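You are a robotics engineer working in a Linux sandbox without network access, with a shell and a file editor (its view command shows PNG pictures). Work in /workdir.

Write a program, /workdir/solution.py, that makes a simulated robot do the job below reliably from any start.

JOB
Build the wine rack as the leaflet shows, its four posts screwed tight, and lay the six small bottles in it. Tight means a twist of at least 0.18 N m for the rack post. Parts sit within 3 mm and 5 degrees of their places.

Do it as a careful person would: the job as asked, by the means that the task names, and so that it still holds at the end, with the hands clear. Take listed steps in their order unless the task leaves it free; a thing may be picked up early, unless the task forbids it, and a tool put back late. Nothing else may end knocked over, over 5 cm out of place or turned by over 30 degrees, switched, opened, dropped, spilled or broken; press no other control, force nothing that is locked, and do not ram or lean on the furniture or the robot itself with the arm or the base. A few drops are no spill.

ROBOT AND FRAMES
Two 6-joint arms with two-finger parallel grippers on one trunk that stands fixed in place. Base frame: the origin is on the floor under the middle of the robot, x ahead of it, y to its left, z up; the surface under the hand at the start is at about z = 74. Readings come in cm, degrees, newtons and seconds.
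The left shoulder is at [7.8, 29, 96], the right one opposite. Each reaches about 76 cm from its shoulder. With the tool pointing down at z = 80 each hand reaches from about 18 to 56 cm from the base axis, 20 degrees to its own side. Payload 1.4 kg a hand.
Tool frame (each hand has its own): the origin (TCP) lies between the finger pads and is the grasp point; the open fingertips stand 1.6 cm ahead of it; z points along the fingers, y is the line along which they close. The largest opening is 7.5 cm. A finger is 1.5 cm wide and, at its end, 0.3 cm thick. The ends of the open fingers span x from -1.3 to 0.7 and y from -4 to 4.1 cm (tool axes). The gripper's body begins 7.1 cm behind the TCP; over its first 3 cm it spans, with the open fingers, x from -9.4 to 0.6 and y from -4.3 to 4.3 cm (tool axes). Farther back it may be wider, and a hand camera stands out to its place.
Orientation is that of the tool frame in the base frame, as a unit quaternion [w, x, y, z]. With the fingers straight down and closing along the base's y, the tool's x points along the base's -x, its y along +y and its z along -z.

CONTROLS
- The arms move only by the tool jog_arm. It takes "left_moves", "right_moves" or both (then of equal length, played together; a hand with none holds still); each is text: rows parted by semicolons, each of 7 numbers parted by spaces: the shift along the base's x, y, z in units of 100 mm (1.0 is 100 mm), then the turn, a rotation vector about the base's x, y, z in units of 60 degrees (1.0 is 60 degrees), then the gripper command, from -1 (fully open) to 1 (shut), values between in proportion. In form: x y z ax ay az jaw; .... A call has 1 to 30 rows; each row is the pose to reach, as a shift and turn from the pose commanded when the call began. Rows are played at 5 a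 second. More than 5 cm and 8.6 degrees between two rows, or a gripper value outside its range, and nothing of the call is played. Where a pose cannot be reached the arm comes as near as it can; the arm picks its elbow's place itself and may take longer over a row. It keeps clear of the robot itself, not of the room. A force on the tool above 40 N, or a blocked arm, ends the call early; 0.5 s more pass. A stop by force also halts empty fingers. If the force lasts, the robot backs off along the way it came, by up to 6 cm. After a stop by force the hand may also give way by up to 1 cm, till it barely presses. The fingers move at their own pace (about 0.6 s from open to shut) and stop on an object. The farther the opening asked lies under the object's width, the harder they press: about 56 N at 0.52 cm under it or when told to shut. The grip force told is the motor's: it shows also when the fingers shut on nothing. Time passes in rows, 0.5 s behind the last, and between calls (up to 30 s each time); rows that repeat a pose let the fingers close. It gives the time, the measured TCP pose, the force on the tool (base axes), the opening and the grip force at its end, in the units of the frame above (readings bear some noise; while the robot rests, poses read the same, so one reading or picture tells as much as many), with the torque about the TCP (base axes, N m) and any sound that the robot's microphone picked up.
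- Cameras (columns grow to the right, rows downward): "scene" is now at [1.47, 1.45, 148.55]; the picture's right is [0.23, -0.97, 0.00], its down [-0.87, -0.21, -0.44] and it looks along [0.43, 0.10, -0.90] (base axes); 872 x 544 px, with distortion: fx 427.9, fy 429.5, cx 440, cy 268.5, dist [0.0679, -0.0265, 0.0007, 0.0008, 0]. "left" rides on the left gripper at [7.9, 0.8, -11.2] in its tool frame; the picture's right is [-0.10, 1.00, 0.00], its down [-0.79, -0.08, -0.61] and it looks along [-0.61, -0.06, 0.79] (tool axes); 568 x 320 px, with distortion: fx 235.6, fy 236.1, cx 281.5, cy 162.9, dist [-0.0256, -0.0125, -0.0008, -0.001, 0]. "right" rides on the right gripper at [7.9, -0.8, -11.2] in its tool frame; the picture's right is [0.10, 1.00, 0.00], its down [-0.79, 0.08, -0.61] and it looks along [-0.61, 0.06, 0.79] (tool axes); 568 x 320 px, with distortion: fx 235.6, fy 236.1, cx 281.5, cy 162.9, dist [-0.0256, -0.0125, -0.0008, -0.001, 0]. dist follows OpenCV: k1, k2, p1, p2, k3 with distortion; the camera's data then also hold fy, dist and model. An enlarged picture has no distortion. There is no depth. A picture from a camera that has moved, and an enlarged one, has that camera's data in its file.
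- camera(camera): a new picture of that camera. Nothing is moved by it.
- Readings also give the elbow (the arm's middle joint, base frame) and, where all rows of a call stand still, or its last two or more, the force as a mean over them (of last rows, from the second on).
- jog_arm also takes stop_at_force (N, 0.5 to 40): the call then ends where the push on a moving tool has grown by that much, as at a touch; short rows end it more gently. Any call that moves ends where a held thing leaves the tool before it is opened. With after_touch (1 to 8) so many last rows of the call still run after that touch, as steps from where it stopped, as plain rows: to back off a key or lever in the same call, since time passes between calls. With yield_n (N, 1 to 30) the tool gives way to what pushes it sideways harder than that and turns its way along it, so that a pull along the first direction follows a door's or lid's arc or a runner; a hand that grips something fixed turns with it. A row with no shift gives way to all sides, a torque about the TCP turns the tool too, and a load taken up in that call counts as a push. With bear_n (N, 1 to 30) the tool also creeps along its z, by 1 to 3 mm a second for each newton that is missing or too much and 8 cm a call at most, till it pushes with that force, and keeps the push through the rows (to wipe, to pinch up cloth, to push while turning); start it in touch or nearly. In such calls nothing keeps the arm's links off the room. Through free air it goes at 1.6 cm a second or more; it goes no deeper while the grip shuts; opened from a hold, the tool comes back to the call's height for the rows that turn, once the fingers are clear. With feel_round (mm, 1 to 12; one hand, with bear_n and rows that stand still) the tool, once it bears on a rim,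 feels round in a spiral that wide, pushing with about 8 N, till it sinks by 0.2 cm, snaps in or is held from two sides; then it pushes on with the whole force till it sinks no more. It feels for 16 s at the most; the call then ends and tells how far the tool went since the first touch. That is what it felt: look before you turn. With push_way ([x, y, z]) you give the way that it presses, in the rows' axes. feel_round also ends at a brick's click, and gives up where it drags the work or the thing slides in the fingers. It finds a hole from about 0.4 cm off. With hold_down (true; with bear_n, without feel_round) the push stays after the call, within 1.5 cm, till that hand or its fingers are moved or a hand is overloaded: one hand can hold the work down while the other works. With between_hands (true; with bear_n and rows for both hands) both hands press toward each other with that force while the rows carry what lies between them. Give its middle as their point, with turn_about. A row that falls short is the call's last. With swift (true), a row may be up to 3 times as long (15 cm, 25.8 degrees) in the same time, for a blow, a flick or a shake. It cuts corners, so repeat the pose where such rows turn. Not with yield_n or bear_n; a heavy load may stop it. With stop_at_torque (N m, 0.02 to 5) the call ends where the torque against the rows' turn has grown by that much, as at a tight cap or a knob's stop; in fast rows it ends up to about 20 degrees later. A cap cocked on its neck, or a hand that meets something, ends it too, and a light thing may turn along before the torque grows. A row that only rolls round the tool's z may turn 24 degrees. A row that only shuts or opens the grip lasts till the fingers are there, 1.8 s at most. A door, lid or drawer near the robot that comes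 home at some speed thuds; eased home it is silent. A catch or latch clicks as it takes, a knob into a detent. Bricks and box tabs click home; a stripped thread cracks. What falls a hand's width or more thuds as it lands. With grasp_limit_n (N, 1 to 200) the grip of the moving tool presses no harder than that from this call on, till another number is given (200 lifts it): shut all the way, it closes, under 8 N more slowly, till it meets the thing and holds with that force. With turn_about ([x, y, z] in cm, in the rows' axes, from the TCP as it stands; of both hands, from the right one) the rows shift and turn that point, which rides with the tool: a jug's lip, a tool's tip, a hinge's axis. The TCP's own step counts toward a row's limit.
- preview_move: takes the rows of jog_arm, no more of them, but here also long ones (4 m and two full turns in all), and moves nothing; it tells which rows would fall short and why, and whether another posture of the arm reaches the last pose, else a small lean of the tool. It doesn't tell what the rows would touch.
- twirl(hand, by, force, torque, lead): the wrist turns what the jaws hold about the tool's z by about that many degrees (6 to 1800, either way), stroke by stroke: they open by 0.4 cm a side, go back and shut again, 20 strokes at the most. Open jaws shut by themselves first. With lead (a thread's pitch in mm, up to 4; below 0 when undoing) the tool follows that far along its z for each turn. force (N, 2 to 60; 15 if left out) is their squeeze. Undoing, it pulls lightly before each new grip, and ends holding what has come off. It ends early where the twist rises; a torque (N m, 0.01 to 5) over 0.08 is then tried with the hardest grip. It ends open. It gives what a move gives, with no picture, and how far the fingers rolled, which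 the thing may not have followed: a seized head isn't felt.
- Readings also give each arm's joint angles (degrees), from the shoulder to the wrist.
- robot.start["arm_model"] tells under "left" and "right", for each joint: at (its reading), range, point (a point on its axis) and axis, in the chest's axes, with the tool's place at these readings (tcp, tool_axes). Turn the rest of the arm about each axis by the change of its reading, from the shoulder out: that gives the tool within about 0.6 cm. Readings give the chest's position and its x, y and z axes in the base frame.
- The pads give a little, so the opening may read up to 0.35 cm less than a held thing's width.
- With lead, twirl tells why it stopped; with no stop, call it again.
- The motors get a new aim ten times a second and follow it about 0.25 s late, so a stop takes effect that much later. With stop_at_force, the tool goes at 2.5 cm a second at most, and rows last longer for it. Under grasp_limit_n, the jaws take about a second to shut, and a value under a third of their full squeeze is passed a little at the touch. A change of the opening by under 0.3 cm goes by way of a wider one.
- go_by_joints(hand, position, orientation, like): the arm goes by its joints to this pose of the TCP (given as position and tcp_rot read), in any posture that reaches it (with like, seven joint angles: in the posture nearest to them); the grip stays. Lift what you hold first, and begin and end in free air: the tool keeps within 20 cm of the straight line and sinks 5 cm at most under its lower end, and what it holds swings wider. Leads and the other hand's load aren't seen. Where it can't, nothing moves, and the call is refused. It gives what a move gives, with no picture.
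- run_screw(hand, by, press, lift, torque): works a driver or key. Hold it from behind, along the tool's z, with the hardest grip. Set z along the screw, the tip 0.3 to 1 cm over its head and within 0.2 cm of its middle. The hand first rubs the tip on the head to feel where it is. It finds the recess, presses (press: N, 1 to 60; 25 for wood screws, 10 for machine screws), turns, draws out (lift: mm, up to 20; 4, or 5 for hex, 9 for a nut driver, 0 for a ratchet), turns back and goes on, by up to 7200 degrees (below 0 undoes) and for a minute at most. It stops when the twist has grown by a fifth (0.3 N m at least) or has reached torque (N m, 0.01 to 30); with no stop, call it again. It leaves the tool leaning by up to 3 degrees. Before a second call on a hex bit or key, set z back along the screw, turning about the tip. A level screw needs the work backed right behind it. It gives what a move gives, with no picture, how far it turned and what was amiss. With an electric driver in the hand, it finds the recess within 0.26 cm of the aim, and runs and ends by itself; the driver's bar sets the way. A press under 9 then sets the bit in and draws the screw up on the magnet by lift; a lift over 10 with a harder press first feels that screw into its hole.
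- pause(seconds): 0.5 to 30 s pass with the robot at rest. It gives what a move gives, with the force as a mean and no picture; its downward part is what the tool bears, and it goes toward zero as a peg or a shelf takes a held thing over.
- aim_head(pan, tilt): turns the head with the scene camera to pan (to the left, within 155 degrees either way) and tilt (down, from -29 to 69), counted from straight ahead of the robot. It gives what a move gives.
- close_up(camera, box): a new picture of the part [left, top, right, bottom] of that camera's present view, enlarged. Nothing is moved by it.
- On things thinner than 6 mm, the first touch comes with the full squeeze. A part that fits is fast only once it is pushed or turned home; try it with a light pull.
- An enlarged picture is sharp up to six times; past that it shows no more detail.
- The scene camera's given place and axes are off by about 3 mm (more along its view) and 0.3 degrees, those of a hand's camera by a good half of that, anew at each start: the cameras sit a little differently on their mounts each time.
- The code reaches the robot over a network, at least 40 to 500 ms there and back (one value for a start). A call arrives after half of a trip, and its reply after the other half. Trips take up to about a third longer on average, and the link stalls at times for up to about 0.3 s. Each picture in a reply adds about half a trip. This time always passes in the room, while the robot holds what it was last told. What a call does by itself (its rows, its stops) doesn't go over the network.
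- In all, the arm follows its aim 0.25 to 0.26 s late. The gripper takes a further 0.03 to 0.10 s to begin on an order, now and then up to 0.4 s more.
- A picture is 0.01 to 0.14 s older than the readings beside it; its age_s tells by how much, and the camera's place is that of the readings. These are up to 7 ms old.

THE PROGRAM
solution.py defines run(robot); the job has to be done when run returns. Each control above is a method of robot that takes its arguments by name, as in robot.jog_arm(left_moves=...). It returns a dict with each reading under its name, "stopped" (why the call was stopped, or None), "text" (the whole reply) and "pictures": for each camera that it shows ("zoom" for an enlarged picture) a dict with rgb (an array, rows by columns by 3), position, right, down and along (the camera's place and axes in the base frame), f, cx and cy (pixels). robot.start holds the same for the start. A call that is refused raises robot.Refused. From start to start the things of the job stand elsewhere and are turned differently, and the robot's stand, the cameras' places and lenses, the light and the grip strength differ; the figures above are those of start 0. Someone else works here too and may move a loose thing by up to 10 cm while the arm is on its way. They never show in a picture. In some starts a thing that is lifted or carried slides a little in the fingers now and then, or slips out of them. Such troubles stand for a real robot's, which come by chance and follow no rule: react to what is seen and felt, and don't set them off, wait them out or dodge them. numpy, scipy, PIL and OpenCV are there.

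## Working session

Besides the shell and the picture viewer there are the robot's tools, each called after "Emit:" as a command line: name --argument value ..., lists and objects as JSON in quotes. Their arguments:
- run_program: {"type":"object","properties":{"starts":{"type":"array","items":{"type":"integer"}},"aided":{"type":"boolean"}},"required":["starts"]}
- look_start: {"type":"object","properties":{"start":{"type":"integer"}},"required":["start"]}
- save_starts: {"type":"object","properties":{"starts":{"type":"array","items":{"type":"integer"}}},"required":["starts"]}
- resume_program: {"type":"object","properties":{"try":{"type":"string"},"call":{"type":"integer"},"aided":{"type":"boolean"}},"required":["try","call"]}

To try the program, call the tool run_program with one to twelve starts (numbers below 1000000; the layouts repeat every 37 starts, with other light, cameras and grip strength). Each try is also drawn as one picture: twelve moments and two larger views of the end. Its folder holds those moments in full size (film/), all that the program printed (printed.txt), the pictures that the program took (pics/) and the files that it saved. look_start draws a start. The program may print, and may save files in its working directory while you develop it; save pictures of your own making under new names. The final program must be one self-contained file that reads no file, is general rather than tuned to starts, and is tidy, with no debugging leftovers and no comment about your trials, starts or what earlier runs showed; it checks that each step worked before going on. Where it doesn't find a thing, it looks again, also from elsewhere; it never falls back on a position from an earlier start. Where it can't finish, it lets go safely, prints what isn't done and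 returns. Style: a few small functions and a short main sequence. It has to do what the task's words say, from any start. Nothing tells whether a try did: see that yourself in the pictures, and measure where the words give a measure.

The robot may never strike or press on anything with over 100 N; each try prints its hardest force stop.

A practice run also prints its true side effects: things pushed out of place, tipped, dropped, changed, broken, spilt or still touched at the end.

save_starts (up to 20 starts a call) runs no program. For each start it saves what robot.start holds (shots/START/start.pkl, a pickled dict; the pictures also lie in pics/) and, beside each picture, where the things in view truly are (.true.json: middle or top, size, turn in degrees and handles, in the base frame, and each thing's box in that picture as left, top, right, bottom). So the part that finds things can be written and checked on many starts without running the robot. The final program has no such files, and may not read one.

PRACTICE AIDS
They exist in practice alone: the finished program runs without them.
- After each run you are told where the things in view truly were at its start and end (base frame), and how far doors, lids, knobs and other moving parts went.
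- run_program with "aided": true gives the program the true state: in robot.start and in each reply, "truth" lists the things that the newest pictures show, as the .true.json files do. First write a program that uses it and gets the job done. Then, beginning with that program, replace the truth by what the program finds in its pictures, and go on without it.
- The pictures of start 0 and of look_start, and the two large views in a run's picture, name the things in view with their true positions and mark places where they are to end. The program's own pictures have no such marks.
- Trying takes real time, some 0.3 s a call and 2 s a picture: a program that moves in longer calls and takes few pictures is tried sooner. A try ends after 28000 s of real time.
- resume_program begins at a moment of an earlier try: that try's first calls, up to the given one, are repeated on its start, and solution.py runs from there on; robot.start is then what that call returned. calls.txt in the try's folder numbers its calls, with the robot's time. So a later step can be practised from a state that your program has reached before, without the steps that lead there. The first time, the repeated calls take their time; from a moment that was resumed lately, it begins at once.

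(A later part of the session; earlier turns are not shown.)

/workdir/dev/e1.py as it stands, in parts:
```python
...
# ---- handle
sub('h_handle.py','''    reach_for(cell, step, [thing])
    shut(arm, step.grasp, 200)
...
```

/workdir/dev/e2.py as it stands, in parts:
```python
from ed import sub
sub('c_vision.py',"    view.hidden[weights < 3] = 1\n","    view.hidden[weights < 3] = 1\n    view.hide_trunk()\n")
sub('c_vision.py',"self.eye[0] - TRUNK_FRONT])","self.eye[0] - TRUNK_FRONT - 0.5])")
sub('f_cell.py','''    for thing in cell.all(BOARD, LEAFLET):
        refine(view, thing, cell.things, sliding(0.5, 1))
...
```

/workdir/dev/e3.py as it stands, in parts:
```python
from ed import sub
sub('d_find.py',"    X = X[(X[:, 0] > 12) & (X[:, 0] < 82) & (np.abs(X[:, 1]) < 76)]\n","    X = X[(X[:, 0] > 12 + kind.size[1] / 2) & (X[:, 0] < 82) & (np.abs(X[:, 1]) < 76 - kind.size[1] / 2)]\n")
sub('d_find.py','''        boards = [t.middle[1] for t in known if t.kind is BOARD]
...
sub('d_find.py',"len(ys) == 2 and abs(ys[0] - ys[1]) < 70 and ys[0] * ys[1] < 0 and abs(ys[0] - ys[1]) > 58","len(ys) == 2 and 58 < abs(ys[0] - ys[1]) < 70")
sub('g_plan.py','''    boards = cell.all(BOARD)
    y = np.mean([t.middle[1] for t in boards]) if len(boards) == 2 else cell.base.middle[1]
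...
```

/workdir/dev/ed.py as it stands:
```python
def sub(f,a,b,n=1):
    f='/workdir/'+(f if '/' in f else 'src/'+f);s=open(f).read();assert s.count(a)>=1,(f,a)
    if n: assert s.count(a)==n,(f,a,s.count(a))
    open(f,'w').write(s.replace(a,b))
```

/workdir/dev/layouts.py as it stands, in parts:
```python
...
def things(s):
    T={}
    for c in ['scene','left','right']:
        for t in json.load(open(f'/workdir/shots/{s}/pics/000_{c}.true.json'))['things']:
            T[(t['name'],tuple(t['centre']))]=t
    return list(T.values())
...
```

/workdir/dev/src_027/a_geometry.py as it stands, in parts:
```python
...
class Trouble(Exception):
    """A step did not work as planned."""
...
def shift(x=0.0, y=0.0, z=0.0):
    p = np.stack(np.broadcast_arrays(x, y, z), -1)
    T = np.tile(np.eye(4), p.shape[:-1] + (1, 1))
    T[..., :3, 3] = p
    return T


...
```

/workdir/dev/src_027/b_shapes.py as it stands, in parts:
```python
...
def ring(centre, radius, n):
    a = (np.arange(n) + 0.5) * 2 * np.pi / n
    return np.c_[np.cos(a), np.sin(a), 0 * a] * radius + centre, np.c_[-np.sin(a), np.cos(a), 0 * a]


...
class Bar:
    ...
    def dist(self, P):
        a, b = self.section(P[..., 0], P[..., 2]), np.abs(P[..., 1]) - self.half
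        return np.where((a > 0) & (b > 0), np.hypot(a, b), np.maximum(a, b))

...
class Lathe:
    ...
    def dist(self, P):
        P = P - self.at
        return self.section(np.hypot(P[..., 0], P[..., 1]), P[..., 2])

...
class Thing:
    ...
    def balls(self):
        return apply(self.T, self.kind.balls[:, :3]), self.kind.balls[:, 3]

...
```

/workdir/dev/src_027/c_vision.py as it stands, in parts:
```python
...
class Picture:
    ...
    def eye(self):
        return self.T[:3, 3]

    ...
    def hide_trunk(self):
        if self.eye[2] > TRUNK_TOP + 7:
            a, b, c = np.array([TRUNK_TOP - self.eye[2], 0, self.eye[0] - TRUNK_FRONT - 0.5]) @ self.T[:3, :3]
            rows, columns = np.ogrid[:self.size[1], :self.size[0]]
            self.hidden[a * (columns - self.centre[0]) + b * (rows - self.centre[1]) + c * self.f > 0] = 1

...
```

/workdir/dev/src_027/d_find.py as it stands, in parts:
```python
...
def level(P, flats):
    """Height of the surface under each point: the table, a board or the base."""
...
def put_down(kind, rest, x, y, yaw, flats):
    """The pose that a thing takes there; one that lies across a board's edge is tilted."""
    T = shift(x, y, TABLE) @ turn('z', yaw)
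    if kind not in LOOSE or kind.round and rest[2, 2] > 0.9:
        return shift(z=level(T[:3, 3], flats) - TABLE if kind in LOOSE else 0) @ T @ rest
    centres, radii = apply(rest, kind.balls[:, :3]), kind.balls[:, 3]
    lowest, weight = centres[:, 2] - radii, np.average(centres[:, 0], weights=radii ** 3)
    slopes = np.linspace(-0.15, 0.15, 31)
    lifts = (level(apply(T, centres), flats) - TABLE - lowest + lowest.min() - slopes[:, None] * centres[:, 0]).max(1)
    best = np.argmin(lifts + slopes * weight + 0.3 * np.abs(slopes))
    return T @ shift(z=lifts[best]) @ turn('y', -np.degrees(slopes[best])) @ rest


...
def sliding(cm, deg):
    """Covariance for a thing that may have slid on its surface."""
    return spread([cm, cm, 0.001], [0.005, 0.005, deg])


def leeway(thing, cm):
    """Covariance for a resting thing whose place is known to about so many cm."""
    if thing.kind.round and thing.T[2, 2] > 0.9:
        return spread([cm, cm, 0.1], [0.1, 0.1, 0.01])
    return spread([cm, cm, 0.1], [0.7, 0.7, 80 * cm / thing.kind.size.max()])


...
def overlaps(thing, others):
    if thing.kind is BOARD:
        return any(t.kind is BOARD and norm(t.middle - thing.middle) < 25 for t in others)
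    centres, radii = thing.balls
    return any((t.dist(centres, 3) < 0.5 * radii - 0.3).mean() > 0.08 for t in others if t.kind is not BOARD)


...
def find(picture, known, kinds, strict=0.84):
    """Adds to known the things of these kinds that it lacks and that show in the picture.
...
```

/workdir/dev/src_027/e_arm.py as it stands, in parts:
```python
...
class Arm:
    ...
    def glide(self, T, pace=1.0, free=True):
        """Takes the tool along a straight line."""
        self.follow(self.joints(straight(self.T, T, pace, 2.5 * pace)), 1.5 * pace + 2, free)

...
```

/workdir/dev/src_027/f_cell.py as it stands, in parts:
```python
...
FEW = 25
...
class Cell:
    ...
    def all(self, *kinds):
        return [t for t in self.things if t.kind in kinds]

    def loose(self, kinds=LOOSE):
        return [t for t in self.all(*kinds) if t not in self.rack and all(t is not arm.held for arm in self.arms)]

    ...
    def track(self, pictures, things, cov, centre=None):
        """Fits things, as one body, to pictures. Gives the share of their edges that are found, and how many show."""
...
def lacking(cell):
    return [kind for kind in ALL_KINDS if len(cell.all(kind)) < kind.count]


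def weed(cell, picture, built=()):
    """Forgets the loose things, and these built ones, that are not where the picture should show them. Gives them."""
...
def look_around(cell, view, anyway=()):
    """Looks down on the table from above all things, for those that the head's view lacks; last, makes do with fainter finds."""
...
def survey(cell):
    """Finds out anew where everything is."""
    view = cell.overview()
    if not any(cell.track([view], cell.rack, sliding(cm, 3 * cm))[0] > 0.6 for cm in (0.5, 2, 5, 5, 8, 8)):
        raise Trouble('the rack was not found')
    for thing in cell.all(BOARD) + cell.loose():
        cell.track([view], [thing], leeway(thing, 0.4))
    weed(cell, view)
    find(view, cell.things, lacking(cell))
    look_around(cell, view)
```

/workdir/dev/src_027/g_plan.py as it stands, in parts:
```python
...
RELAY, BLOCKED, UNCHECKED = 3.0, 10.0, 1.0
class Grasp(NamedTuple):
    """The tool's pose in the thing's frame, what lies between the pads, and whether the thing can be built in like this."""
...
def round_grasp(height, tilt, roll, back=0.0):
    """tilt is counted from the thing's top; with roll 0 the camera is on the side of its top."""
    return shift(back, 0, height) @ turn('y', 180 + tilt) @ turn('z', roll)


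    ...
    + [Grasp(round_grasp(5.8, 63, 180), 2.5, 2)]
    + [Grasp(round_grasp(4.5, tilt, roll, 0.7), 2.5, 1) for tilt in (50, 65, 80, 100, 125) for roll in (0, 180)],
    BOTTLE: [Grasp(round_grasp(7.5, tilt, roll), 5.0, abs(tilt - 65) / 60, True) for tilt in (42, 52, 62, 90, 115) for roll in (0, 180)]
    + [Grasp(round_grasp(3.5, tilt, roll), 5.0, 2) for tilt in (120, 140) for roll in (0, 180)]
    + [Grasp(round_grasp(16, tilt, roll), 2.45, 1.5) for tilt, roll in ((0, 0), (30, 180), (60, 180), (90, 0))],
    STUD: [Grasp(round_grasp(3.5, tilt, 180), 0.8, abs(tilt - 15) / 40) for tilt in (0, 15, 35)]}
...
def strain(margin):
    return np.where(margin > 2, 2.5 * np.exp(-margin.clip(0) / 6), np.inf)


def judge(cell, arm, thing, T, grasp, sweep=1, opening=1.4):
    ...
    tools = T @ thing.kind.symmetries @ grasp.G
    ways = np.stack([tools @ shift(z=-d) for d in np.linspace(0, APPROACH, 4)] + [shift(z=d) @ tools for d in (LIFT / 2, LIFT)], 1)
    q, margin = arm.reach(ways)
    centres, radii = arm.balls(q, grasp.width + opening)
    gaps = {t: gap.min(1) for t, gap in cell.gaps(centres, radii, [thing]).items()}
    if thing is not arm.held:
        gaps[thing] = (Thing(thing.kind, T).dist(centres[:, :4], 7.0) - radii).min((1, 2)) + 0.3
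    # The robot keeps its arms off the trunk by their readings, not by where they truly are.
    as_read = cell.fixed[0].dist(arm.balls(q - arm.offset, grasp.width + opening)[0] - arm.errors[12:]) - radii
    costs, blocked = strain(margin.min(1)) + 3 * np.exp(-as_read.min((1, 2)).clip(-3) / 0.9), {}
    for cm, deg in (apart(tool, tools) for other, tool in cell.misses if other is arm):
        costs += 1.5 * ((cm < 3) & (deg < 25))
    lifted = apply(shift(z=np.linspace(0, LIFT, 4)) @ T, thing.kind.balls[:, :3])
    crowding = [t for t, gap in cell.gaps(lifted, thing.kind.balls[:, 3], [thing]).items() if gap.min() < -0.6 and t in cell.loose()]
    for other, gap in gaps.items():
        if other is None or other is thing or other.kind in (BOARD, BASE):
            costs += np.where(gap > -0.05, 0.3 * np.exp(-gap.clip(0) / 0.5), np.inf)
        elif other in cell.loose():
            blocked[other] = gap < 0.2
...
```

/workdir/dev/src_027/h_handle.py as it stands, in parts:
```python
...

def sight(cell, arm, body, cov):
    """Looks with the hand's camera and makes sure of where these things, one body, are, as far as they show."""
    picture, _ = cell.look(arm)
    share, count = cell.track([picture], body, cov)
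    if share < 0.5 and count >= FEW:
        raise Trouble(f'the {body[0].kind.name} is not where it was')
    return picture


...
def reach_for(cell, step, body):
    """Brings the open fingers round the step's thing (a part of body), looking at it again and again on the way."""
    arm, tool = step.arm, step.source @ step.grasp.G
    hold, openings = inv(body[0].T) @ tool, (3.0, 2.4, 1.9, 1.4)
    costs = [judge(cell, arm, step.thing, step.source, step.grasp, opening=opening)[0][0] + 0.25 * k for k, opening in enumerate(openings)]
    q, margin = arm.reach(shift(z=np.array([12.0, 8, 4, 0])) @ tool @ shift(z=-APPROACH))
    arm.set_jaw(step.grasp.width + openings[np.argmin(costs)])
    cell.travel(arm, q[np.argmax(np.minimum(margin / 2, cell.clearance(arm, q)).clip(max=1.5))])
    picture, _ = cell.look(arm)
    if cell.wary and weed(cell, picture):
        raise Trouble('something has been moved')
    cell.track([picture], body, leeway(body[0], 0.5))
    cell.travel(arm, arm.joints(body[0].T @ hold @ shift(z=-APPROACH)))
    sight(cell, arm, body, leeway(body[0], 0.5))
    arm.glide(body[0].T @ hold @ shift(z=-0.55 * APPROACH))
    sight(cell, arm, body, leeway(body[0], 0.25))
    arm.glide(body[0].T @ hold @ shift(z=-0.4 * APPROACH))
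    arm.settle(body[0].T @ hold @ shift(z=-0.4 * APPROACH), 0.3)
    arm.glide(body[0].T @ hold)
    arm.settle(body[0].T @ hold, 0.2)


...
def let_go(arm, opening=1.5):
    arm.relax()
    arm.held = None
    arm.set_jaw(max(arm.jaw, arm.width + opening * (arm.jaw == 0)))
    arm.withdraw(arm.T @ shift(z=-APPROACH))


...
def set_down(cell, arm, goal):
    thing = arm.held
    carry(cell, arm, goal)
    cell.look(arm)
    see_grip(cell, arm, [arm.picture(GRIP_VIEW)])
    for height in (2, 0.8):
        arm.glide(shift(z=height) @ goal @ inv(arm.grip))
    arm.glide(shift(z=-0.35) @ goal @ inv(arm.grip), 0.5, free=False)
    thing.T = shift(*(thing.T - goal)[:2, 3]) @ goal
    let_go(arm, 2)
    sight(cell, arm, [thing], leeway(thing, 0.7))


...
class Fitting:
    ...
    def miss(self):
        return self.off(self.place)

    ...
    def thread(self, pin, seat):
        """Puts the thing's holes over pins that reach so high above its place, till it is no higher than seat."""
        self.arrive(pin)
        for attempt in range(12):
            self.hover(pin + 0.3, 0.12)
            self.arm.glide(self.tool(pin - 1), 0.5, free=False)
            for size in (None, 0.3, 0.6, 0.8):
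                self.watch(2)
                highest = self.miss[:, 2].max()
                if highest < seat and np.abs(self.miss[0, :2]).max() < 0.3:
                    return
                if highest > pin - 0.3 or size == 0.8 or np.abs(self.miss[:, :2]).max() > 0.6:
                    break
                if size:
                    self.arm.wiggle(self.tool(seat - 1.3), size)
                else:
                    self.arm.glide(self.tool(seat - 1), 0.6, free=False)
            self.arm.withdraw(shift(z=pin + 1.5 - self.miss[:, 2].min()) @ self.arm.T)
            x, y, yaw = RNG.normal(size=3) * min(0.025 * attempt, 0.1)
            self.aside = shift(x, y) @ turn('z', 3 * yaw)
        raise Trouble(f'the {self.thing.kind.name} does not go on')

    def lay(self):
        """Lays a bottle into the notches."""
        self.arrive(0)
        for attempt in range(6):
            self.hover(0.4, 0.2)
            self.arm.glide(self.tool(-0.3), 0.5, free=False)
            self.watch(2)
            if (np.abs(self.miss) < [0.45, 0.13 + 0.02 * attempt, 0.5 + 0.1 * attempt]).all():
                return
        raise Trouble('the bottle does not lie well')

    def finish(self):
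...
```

```bash
cd /workdir; cat src/i_*.py src/j_*.py
```

```text
# ---------------------------------------------------------------- dragging the base to where both arms reach it

GYRATION = 10.0
RIM = np.r_[grid(np.linspace(-15.5, 15.5, 7), (-7.8, 7.8), 0.5), grid((-15.5, 15.5), (-2.6, 2.6), 0.5)]


def dragged(T, stud, ways, steps):
    """The poses that the base passes through while one stud is moved, again and again, by each of the ways."""
    poses = [np.tile(T, (len(ways), 1, 1))]
    for _ in range(steps):
        r = poses[-1][:, :3, :3] @ stud
        spin = np.cross(r, ways)[:, 2] / (GYRATION ** 2 + stud @ stud)
        at = poses[-1][:, :3, 3] + r
        poses.append(shift(*(at + ways).T) @ turn('z', np.degrees(spin)) @ shift(*-at.T) @ poses[-1])
    return np.stack(poses[1:], 1)


def base_is_placed(cell):
    """Whether the base is near enough to the building site; the more drags have been made, the less is asked."""
    offset = inv(building_site(cell)) @ cell.base.T
    return np.abs(offset[[0, 1, 1], [3, 3, 0]] / [6, 4, 0.18]).max() < 1 + max(0, cell.drags - 8) / 4


def drags(cell):
    """All drags (stud, shift, poses passed), those that bring the base nearest to the building site first."""
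    site, ways, found = building_site(cell), ring((0, 0, 0), 1, 24)[0], []
    for stud in STUDS:
        poses = dragged(cell.base.T, stud, ways, 16)
        rim = apply(poses, RIM)
        far = np.min([((rim - apply(site @ S, RIM)) ** 2).sum(-1).mean(-1) for S in BASE.symmetries], 0) ** 0.5
        for thing in cell.all(BOARD, LEAFLET):
            def depth(P):
                return (thing.kind.size[:2] / 2 + 0.3 - np.abs(apply(inv(thing.T), P)[..., :2])).min(-1).max(-1).clip(0)
            crush = depth(rim) if thing.kind is BOARD else (1.5 - thing.dist(rim).min(-1)).clip(0)
            far += 6 * np.maximum.accumulate((crush - crush[:, 0].min()).clip(0), 1)
        found += [(far[k, n] + 0.08 * n, stud, ways[k] * (n + 1), poses[k, :n + 1]) for k, n in enumerate(1 + far[:, 1:].argmin(1))]
    return [drag[1:] for drag in sorted(found, key=lambda drag: drag[0])]


def drag_step(cell, stud, way, poses):
    """How to make this drag, or None if no arm can."""
    thing, steps = Thing(STUD, cell.base.T @ shift(*stud)), []
    rest = copy.copy(cell)
    rest.things = [t for t in cell.things if t is not cell.base]
    for arm, grasp in itertools.product(cell.arms, GRASPS[STUD]):
        ways = [judge(rest, arm, thing, shift(*way * part) @ thing.T, grasp) for part in (0, 0.5, 1.1)]
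        costs = np.max([costs for costs, _ in ways], 0) + grasp.cost
        source, k = thing.T @ STUD.symmetries[costs.argmin()], costs.argmin()
        steps.append(Step(costs.min(), arm, thing, grasp, source, shift(*way) @ source, False, [t for _, blockers in ways for t in blockers[k]]))
    step = min(steps, key=lambda step: step.cost)
    swept = apply(poses, BASE.balls[:, :3])
    step.blockers.extend(t for t in cell.loose() if t.dist(swept).min() < 1.8 and t.dist(swept).min() < t.dist(cell.base.balls[0]).min() + 0.3)
    return step if step.cost < np.inf else None


def haul(arm, way):
    """Moves the tool by this level shift, aiming beyond it as far as the soft arm gives. Tells how far it went."""
    start, beyond = arm.T, 0.7
    with contextlib.suppress(Trouble):
        for _ in range(3):
            arm.glide(shift(*way + beyond * unit(way)) @ start, 0.7, free=False)
            lack = norm(way) - (arm.T - start)[:3, 3] @ unit(way)
            if lack < 1.5:
                break
            beyond += min(lack, 2.5)
    return (arm.T - start)[:3, 3] * [1, 1, 0]


def drag_base(cell):
    """Makes one drag by a stud; or, if things are in its way, takes one of them aside."""
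    for stud, way, poses in drags(cell)[:40]:
        step = drag_step(cell, stud, way, poses)
        if step and step.blockers:
            return perform(cell, step)
        if step:
            break
    else:
        raise Trouble('the base is out of reach')
    reach_for(cell, step, cell.rack)
    shut(step.arm, step.grasp, 25)
    cell.drags += 1
    cell.base.T = dragged(cell.base.T, stud, haul(step.arm, way)[None] / 16, 16)[0, -1]
    let_go(step.arm, 2.5)
    if cell.track([cell.close_up(cell.rack, 30)], cell.rack, sliding(1.2, 7))[0] < 0.6:
        raise Trouble('the base is not where it should be')


# ---------------------------------------------------------------- the job

def rail_slots(z):
    return [(BOTTLE_RAIL, [shift(0, 5.5, z)]), (NECK_RAIL, [shift(0, -5.5, z)])]


def bottle_slots(z):
    return [(BOTTLE, [shift(x, BOTTLE_SHIFT, z + BOTTLE_AXIS) @ turn('x', 90) for x in (-7.5, 0, 7.5)])]


UPPER = SLAB + TAB + POST_BODY
LEAFLET_STEPS = {'the lower rails': rail_slots(SLAB),
                 'the posts': [(POST, [shift(x, y, SLAB + TAB) for x, y, _ in STUDS])],
                 'the lower bottles': bottle_slots(SLAB),
                 'the upper rails': rail_slots(UPPER),
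                 'the cross ties': [(TIE, [shift(x, 0, UPPER + TAB) @ turn('z', 90) for x in (-13.5, 13.5)])],
                 'the upper bottles': bottle_slots(UPPER)}


def empty_slots(cell, kind, slots):
    built = [apply(inv(cell.base.T), t.middle) for t in cell.rack if t.kind is kind]
    return [slot for slot in slots if all(norm(apply(slot, kind.middle) - middle) > 2 for middle in built)]


def to_do(cell):
    """The steps of the leaflet that are not done, each with a kind of thing and the slots still empty for it."""
    steps = [(name, kind, empty_slots(cell, kind, slots)) for name, groups in LEAFLET_STEPS.items() for kind, slots in groups]
    return [(name, kind, slots) for name, kind, slots in steps if slots or kind is POST and cell.slack]


def work(cell):
    """Does the next thing that has to be done."""
    if len(cell.rack) == 1:
        if not base_is_placed(cell):
            return drag_base(cell)
        cell.base.T = cell.base.T @ BASE.symmetries[int(cell.base.T[0, 1] < 0)]
    if cell.slack:
        return tighten_again(cell, cell.slack[0])
    _, kind, slots = to_do(cell)[0]
    if not cell.loose([kind]):
        raise Trouble(f'no {kind.name} was found')
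    perform(cell, best_step(cell, cell.loose([kind]), cell.base.T @ np.array(slots)))


def inspect(cell):
    """Looks at the finished rack from the head, with the arms out of the way."""
    for arm in cell.arms:
        cell.park(arm)
    picture = cell.close_up(cell.rack, 20)
    if cell.track([picture], cell.rack, sliding(0.5, 1.5))[0] < 0.5 or weed(cell, picture, cell.rack[1:]):
        raise Trouble('a part has left its place')


def free_hand(cell, arm, urgent):
    """Leaves the hand empty and clear of everything."""
    if arm.held and arm.width < EMPTY:
        cell.things.remove(arm.held)
        arm.held = None
    if arm.held and urgent:
        leave_here(cell, arm)
    elif arm.held:
        if cell.clearance(arm, arm.q) < 2:
            lift(arm, LIFT)
        put_away(cell, arm)
    elif not arm.parked and cell.clearance(arm, arm.q) < 1.5:
        let_go(arm)


def persist(cell):
    """Works till all is done. After a trouble, everything is put down and looked for anew."""
    troubles, built = [], 0
    for _ in range(150):
        try:
            if troubles and troubles[-1]:
                for arm in cell.arms:
                    free_hand(cell, arm, troubles[-4:] == [True] * 4)
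                survey(cell)
            if not to_do(cell):
                return inspect(cell)
            cell.wary = not any(troubles[-1:])
            work(cell)
            troubles.append(False)
        except (Trouble, ValueError) as trouble:
            print(f'trouble: {trouble}')
            troubles.append(True)
        if len(cell.rack) - len(cell.slack) > built:
            troubles, built = troubles[-1:], len(cell.rack) - len(cell.slack)
        if sum(troubles) > 10:
            return


def clear_away(cell):
    for arm, urgent in itertools.product(cell.arms, (False, True)):
        try:
            free_hand(cell, arm, urgent)
            cell.park(arm)
        except Trouble as trouble:
            print(f'trouble: {trouble}')


def run(robot):
    cell = Cell(robot)
    try:
        get_ready(cell)
    except Trouble as trouble:
        return print(f'{trouble}; nothing is done')
    persist(cell)
    clear_away(cell)
    left = dict.fromkeys(name for name, _, _ in to_do(cell))
    print(f'not done: {", ".join(left)}' if left else 'done')
```

```bash
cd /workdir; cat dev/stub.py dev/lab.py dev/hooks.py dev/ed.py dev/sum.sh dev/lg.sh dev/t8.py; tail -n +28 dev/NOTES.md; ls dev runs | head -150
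```

```text
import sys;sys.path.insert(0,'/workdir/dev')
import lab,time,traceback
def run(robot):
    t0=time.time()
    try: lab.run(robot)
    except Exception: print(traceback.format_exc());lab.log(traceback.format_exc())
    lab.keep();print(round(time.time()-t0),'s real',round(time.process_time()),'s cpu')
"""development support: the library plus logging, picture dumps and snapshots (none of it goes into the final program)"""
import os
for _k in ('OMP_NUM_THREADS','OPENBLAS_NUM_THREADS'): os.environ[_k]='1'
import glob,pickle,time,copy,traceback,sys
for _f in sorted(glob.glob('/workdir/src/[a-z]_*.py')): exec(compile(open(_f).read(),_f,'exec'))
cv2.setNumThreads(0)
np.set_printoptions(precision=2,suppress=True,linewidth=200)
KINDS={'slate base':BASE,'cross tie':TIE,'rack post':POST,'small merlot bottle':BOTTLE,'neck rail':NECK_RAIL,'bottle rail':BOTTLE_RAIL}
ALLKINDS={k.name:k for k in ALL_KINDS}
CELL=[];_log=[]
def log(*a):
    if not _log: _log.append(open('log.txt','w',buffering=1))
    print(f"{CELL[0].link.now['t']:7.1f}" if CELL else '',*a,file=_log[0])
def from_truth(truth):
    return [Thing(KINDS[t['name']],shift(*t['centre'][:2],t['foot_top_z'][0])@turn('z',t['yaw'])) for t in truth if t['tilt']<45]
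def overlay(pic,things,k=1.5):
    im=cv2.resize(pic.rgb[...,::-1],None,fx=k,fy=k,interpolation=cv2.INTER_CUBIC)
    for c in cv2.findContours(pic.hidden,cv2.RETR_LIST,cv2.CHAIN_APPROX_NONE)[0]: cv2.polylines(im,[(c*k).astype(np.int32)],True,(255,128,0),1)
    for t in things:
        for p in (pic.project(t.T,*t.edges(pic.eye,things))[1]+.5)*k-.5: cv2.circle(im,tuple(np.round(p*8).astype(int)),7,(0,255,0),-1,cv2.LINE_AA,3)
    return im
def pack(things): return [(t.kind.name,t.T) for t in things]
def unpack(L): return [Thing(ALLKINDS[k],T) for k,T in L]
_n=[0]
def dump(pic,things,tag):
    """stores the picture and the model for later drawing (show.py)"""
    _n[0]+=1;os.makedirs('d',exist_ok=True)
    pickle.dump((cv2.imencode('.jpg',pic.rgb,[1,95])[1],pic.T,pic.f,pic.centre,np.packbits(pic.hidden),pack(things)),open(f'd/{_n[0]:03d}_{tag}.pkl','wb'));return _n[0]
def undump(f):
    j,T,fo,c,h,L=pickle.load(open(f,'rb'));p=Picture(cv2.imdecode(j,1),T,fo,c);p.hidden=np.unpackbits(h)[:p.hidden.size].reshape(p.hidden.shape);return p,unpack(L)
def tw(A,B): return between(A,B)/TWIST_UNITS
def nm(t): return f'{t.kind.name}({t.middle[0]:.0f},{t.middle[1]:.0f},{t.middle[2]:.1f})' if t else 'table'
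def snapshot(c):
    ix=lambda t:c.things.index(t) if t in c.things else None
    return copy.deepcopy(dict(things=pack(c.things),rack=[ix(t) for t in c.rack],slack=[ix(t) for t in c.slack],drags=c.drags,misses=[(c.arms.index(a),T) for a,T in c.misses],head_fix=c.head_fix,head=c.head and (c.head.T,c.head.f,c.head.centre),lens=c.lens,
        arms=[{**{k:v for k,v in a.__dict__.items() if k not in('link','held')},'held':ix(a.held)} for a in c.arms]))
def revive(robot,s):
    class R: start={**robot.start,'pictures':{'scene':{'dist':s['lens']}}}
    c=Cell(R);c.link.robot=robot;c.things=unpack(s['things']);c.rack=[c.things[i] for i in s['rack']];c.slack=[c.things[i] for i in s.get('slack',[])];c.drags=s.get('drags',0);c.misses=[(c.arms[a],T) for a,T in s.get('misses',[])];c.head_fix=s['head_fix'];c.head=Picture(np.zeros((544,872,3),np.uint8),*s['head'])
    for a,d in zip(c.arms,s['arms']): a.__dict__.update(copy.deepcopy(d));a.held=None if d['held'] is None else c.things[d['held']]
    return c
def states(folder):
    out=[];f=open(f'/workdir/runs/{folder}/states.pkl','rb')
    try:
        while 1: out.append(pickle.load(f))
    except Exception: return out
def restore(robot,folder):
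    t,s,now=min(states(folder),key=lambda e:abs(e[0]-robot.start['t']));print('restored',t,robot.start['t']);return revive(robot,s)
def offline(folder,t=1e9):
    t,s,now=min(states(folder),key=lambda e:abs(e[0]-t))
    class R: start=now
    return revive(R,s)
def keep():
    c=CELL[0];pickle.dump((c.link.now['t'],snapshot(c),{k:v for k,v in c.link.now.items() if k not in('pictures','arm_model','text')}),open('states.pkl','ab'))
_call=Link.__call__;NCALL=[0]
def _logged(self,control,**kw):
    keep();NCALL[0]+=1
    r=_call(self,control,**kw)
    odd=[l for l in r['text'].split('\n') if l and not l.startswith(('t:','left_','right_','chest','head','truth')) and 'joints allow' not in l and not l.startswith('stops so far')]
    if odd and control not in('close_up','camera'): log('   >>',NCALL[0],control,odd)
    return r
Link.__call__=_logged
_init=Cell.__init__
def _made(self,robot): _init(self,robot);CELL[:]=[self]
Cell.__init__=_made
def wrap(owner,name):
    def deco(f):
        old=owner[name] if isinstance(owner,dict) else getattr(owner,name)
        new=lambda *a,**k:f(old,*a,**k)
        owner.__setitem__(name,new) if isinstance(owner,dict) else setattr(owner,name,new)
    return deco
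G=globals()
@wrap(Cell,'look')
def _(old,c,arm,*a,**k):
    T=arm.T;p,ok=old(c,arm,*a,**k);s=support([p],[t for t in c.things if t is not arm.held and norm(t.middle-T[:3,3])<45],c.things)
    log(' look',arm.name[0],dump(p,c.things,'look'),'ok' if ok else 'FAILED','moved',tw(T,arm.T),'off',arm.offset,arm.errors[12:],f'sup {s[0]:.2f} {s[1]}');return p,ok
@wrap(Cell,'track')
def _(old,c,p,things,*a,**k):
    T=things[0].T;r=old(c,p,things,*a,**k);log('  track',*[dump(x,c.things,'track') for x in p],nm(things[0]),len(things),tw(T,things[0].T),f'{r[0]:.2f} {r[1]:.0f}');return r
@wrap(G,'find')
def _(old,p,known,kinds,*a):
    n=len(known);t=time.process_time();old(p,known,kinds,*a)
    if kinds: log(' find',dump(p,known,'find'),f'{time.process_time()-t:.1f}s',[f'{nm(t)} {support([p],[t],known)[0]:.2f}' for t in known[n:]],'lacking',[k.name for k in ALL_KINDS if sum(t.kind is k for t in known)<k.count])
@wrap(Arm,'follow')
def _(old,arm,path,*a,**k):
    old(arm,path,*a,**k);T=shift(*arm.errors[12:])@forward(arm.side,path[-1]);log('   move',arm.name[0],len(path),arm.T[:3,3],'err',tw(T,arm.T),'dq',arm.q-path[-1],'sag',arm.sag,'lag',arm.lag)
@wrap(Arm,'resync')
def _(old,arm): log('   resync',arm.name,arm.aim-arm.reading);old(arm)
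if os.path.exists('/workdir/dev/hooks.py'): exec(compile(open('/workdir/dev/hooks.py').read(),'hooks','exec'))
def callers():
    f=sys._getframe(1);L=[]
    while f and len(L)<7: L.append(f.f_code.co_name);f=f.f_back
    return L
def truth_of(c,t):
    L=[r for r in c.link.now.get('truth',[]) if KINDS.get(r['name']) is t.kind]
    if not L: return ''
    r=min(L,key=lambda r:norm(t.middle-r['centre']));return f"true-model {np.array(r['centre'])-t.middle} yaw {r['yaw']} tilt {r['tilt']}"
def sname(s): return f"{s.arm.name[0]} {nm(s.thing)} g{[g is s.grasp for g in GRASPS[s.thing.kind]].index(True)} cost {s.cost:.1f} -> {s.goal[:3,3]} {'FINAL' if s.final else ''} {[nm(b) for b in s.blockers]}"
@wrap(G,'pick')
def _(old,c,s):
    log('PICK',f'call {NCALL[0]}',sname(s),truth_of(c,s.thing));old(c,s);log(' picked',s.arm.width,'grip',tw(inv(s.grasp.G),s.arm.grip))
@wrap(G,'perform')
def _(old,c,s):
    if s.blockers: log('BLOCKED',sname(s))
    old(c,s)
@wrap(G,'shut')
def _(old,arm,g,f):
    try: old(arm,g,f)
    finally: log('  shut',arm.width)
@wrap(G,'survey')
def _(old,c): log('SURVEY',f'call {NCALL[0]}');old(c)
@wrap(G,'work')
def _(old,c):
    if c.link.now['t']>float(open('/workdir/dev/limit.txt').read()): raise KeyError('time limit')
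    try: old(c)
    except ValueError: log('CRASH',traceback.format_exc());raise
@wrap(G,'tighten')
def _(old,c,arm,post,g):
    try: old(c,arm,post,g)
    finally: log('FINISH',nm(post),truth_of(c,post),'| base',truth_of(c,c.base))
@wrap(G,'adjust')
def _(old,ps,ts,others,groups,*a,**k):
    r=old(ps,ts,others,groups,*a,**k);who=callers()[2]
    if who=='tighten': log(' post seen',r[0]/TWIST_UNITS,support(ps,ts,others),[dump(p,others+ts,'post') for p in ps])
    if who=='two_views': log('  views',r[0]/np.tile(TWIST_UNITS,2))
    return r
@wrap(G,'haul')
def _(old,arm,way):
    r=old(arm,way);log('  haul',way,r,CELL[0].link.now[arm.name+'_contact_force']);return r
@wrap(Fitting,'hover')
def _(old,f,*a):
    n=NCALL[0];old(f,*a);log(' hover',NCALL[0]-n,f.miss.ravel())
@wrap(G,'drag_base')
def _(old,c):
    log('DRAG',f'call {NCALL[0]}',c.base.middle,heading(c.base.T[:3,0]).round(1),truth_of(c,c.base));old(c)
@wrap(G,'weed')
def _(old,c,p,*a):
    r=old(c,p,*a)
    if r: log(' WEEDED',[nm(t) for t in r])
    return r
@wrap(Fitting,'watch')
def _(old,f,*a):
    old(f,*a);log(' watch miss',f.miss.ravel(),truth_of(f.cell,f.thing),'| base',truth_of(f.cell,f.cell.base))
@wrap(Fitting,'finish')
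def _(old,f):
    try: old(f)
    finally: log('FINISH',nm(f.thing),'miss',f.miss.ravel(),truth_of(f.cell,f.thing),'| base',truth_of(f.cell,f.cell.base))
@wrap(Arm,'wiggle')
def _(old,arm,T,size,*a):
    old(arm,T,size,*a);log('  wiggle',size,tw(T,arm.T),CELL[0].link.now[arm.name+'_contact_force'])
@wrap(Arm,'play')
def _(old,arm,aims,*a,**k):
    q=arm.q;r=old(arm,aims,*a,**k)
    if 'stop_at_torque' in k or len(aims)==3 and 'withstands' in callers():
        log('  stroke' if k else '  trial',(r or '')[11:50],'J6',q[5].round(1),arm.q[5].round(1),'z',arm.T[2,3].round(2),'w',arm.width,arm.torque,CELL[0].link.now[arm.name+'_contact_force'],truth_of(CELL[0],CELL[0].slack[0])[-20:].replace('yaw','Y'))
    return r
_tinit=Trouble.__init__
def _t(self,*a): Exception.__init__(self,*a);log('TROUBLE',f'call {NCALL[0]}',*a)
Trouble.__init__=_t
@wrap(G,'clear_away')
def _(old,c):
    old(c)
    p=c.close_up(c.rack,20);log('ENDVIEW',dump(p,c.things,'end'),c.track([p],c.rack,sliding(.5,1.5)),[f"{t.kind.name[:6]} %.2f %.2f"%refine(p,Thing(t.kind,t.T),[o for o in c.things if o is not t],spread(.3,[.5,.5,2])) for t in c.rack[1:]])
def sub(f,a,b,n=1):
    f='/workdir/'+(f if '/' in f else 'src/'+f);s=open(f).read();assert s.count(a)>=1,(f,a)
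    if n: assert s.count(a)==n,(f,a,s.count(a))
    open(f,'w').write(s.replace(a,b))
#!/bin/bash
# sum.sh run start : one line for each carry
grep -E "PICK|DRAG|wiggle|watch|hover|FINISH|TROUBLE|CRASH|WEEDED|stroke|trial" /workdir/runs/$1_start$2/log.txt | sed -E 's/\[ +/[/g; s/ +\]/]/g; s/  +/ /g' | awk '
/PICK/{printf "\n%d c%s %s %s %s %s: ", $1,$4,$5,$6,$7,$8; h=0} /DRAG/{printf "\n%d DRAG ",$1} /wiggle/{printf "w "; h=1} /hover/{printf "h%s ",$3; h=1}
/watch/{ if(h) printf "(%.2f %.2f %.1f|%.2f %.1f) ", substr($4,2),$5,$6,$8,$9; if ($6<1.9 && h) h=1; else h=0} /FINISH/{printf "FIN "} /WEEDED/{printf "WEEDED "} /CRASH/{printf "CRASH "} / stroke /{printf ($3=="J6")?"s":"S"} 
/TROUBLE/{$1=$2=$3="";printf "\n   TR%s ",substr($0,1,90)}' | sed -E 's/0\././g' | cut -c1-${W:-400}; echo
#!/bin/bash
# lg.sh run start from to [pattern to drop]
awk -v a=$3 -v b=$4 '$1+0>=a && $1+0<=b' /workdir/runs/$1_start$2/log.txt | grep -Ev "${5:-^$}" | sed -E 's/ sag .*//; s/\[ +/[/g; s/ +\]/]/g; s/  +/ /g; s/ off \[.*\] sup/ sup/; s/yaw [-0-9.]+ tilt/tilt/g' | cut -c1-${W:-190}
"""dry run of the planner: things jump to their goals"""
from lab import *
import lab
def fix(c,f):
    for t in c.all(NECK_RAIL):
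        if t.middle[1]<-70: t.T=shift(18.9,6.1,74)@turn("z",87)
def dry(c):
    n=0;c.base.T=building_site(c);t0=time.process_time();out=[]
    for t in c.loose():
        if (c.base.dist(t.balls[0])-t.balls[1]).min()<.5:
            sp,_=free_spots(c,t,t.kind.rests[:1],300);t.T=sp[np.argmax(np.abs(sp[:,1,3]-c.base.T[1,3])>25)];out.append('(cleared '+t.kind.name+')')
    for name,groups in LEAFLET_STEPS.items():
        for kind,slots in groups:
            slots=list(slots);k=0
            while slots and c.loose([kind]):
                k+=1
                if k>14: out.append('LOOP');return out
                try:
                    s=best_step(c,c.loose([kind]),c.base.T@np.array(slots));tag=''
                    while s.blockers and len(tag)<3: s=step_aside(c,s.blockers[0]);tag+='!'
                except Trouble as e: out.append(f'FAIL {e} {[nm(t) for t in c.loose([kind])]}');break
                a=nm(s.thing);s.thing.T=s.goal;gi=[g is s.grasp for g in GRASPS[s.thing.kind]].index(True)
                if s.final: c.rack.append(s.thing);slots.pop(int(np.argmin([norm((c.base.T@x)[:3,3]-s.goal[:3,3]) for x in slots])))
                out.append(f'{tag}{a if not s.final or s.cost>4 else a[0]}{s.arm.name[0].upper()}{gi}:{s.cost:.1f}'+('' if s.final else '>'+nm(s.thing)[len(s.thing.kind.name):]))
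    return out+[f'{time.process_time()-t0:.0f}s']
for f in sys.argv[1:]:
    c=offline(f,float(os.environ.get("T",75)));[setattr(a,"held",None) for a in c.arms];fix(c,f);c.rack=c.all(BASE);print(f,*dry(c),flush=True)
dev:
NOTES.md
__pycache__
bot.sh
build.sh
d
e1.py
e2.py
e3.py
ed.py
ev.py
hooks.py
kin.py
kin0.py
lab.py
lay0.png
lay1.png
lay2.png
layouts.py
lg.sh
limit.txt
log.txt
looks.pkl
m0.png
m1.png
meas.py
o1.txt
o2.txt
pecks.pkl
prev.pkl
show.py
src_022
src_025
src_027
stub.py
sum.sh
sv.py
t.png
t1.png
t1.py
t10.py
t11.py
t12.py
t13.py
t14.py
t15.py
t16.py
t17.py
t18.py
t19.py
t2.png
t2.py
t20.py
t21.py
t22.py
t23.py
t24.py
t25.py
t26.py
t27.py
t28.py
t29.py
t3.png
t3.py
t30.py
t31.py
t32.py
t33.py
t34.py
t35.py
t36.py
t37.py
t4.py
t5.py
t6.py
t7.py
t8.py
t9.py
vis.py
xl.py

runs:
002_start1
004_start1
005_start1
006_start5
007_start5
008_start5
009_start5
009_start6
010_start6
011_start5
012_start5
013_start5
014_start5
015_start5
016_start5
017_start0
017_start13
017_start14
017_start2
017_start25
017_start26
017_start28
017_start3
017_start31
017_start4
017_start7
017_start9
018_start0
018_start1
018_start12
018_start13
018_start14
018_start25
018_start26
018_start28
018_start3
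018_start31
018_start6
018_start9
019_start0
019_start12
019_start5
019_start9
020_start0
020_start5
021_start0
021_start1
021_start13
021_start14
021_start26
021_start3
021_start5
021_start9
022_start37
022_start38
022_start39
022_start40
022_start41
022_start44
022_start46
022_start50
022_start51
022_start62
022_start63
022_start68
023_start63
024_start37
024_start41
```

```bash
cd /workdir/dev; cat > t38.py <<'EOF'
from ed import sub
sub('h_handle.py','''    thing.T = shift(*(thing.T - goal)[:2, 3]) @ goal
    let_go(arm, 2)
''','''    reached = shift(*(thing.T - goal)[:2, 3]) @ goal
    let_go(arm, 2)
    thing.T = reached
''')
sub('f_cell.py','''    """Finds out anew where everything is."""
''','''    """Finds out anew where everything is; what the head does not see well is taken to be where it was."""
''')
sub('f_cell.py','''    for thing in cell.all(BOARD) + cell.loose():
        cell.track([view], [thing], leeway(thing, 0.4))
    weed(cell, view)
    find(view, cell.things, lacking(cell))
    look_around(cell, view)''','''    for board in cell.all(BOARD):
        cell.track([view], [board], sliding(0.4, 1))
    weed(cell, view)
    before = cell.loose()
    cell.things = [t for t in cell.things if t not in before]
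    find(view, cell.things, lacking(cell))
    for thing in before:
        if thing.kind in lacking(cell) and not overlaps(thing, cell.things):
            cell.things.append(thing)
    look_around(cell, view)''')
sub('d_find.py','''    if kind not in LOOSE or kind.round and rest[2, 2] > 0.9:
        return shift(z=level(T[:3, 3], flats) - TABLE if kind in LOOSE else 0) @ T @ rest
''','''    if kind not in LOOSE:
        return T @ rest
    if kind.round and rest[2, 2] > 0.9:
        return shift(z=level(ring(T[:3, 3], 0.35 * kind.size[0], 8)[0], flats).max() - TABLE) @ T @ rest
''')
sub('h_handle.py','''def sight(cell, arm, body, cov):''','''def sight(cell, arm, body, cov, least=0.5):''')
sub('h_handle.py','''    if share < 0.5 and count >= FEW:
        raise Trouble(f'the {body[0]''','''    if share < least and count >= FEW:
        raise Trouble(f'the {body[0]''')
sub('h_handle.py','''    sight(cell, arm, body, leeway(body[0], 0.5))
    arm.glide(''','''    sight(cell, arm, body, leeway(body[0], 0.5), 0.67 if cell.wary and step.thing.kind not in (BOTTLE, STUD) else 0.5)
    arm.glide(''')
sub('g_plan.py','''    as_read = cell.fixed[0].dist(arm.balls(q - arm.offset, grasp.width + opening)[0] - arm.errors[12:]) - radii
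    costs, blocked = strain(margin.min(1)) + 3 * np.exp(-as_read.min((1, 2)).clip(-3) / 0.9), {}
''','''    as_read = (cell.fixed[0].dist(arm.balls(q - arm.offset, grasp.width + opening)[0] - arm.errors[12:]) - radii).min((1, 2))
    costs, blocked = strain(margin.min(1)) + 3 * np.exp(-as_read.clip(-3) / 0.9) + 1.5 * BLOCKED * (as_read < -0.5), {}
''')
sub('g_plan.py','''    + [Grasp(round_grasp(4.5, tilt, roll, 0.7), 2.5, 1) for tilt in (50, 65, 80, 100, 125) for roll in (0, 180)],
''','''    + [Grasp(round_grasp(4.5, tilt, roll, 0.7), 2.5, 1) for tilt in (50, 65, 80, 100, 125) for roll in (0, 180)]
    + [Grasp(round_grasp(6.0, tilt, 180, 0.7), 2.5, 2) for tilt in (65, 80)]
    + [Grasp(round_grasp(8.5, tilt, 180, 0.7), 0.8, 4) for tilt in (65, 80, 100)],
''')
sub('g_plan.py','round_grasp(3.5, tilt, roll), 5.0, 2)','round_grasp(1.4, tilt, roll, 0.3), 5.0, 2)')
sub('c_vision.py','if self.eye[2] > TRUNK_TOP + 7:','if self.eye[2] > TRUNK_TOP + 7 or self.eye[0] < TRUNK_FRONT + 1:')
sub('h_handle.py','for attempt in range(12):','for attempt in range(20):')
sub('h_handle.py','''                return
        raise Trouble('the bottle does not lie well')''','''                return
            self.aside = self.aside @ shift(z=0.7 * self.miss[:, 1].mean().clip(-0.5, 0.5))
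        raise Trouble('the bottle does not lie well')''')
EOF
python3 t38.py; sed -i 's/^def fix(c,f):/def fix(c,f):\n    return/' t8.py; T=60 python3 t8.py 027_start77 027_start88 027_start35; ls ../runs | tail -42 | tr '\n' ' '; cat ../solution.py | head -40
```

```text
027_start77 (cleared bottle) bR0:1.3 nR0:1.6 pL0:1.4 pL0:2.6 post(26,-55,79.8)R0:4.1 bR4:2.1 bR2:3.3 bottle(40,31,84.0)L2:4.2 bR1:2.6 nR1:1.6 cR0:1.9 cL0:2.1 bL4:2.2 bottle(20,24,84.0)L0:4.1 bottle(66,-51,76.5)R11:12.3>(47,-49,77.3) bR4:3.4 5s
027_start88 (cleared neck rail) bR0:1.9 nR0:1.3 pR0:1.4 pL0:1.4 pR0:1.4 !bottle rail(35,14,76.2)R0:5.3>(36,-36,76.2) post(34,18,76.1)L11:12.1>(39,-2,80.5) pL0:1.6 bL4:2.0 bottle(21,-52,84.1)R2:4.1 bottle(34,-60,83.2)R2:4.2 bR0:1.8 nL3:2.8 cR0:1.9 cL1:1.9 bottle(39,44,76.5)L6:5.0 bottle(24,20,77.3)L6:9.8>(27,25,77.3) bL4:2.7 bottle(66,-52,76.5)R11:14.9>(26,24,77.3) bottle(26,24,77.3)L2:4.4 17s
027_start35 bR0:1.6 nR0:1.6 pL0:1.4 pL0:2.0 pR0:1.3 post(21,-23,79.0)R1:6.6>(24,-25,79.0) pR0:1.5 bR4:2.1 bottle(35,37,83.2)L4:4.6 bottle(19,-49,84.0)R2:5.9 bR9:2.7 nR0:1.7 cL1:1.8 cR1:1.9 bottle(20,38,83.2)L0:4.0 bottle(22,0,83.3)L0:5.1 bottle(64,-53,76.5)R11:13.1>(33,-48,77.3) bR6:3.6 4s
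022_start39 022_start40 022_start41 022_start44 022_start46 022_start50 022_start51 022_start62 022_start63 022_start68 023_start63 024_start37 024_start41 024_start51 024_start63 025_start37 025_start38 025_start40 025_start44 025_start45 025_start47 025_start48 025_start51 025_start52 025_start53 025_start54 025_start55 026_start37 027_start16 027_start19 027_start20 027_start21 027_start22 027_start23 027_start24 027_start27 027_start30 027_start35 027_start77 027_start88 028_start0 028_start2 import sys;sys.path.insert(0,'/workdir/dev')
from lab import *
def run(robot):
    c=Cell(robot);a=c.arms[1];l=c.arms[0]
    for arm in c.arms: arm.resync()
    l.push([l.aim + [0, -12, 0, -8, 0, 0], np.r_[PARK[0], -12, 100, 70, PARK[4:]], PARK], 4)
    a.set_jaw(4.4)
    rng=np.random.default_rng(int(abs(robot.start['right_position'][1])*1000));out=[];t0=time.time()
    while len(out)<350 and time.time()-t0<330:
        d=rng.uniform(0,360)
        T=shift(rng.uniform(16,30),rng.uniform(-40,12),rng.uniform(75,84))@turn('z',d)@turn('y',rng.uniform(0,50))@turn('z',rng.uniform(0,360))@turn('y',180)
        q,m=a.reach(T)
        if m<3: continue
        ce,r=a.balls(q,4.4);g=(c.fixed[0].dist(ce)-r).min()
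        if not -2<g<3.5: continue
        q1,m1=a.reach(shift(3,0,9)@T)
        if m1<1: continue
        aims=list(np.linspace(a.aim,q1,4)[1:])+[a.reach(shift(3*k,0,9*k)@T)[0] for k in (.5,.25,0)]
        try: txt=robot.preview_move(right_moves=a.rows(aims))['text']
        except robot.Refused as e: txt='REFUSED '+str(e)
        out.append((q,txt))
        if len(out)<4: print(round(g,1),txt[:400])
    pickle.dump(out,open('prev.pkl','wb'));print(len(out),time.time()-t0)
```

```bash
cd /workdir/dev; W=330 ./sum.sh 027 77 | tail -32
```

```text
151 c47 r bottle rail(35,-39,76.2) g0: h11 (.11 .00 2.5|.11 2.5) h7 (.10 -.03 1.9|.03 1.8) (.10 .00 1.4|.05 1.4) w (.08 .09 .0|.05 .0) FIN 
232 c104 r neck rail(36,8,76.6) g7: h7 (.08 .09 1.8|.03 1.9) (.09 .05 .1|.04 -.0) FIN 
291 c144 l post(37,41,79.0) g0 cost: h7 (.08 -.01 1.0|.01 1.0) (-.07 -.13 2.8|-.10 2.8) h7 (.11 .01 1.0|.01 1.0) (.15 .08 3.2|.04 3.2) h7 (.09 .07 1.0|.08 1.0) (.01 -.05 3.0|-.05 3.0) h11 (.20 .08 1.0|.10 1.0) (-.08 -.19 3.0|-.20 3.0) h7 (.16 .10 1.0|.07 1.0) (-.08 .13 3.3|.05 3.3) h7 (-.01 .22 1.1|.21 1.1) (-.09 -.21 3.0|-.19 3
587 c318 r post(26,-55,79.8) g0 cost: h7 (-.12 -.06 .4|-.07 .4) ssssssSFIN 
773 c397 l post(27,26,79.8) g0 cost: h7 (-.12 .18 .9|.15 .9) (-.28 .01 2.3|.13 2.3) h15 (.26 -.09 .9|-.15 .9) (.18 -.20 3.0|-.24 3.0) h11 (-.11 .27 1.0|.23 1.0) (-.13 .06 3.1|.10 3.1) h15 (.11 -.16 .9|-.16 .9) (.00 .11 3.3|.06 3.3) h7 (-.06 .07 .6|.07 .6) sssssssFIN 
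1047 c550 r post(20,-4,75.3) g13 cost: 
   TR   568 the fingers did not close on it 
1123 c580 r post(19,-3,75.2) g13 cost: 
   TR   599 the fingers did not close on it 
1187 c611 l post(19,-3,75.2) g13 cost: 
   TR   619 the post is not where it was 
1238 c631 l post(19,-3,75.1) g13 cost: 
   TR   639 the post is not where it was 
1288 c650 r post(19,-3,75.0) g13 cost: 
   TR   658 the post is not where it was 
   TR   669 no way to move a post 
   TR   675 no way to move a post 
   TR   681 no way to move a post 
   TR   687 no way to move a post 
   TR   693 no way to move a post 
   TR   699 no way to move a post 
```

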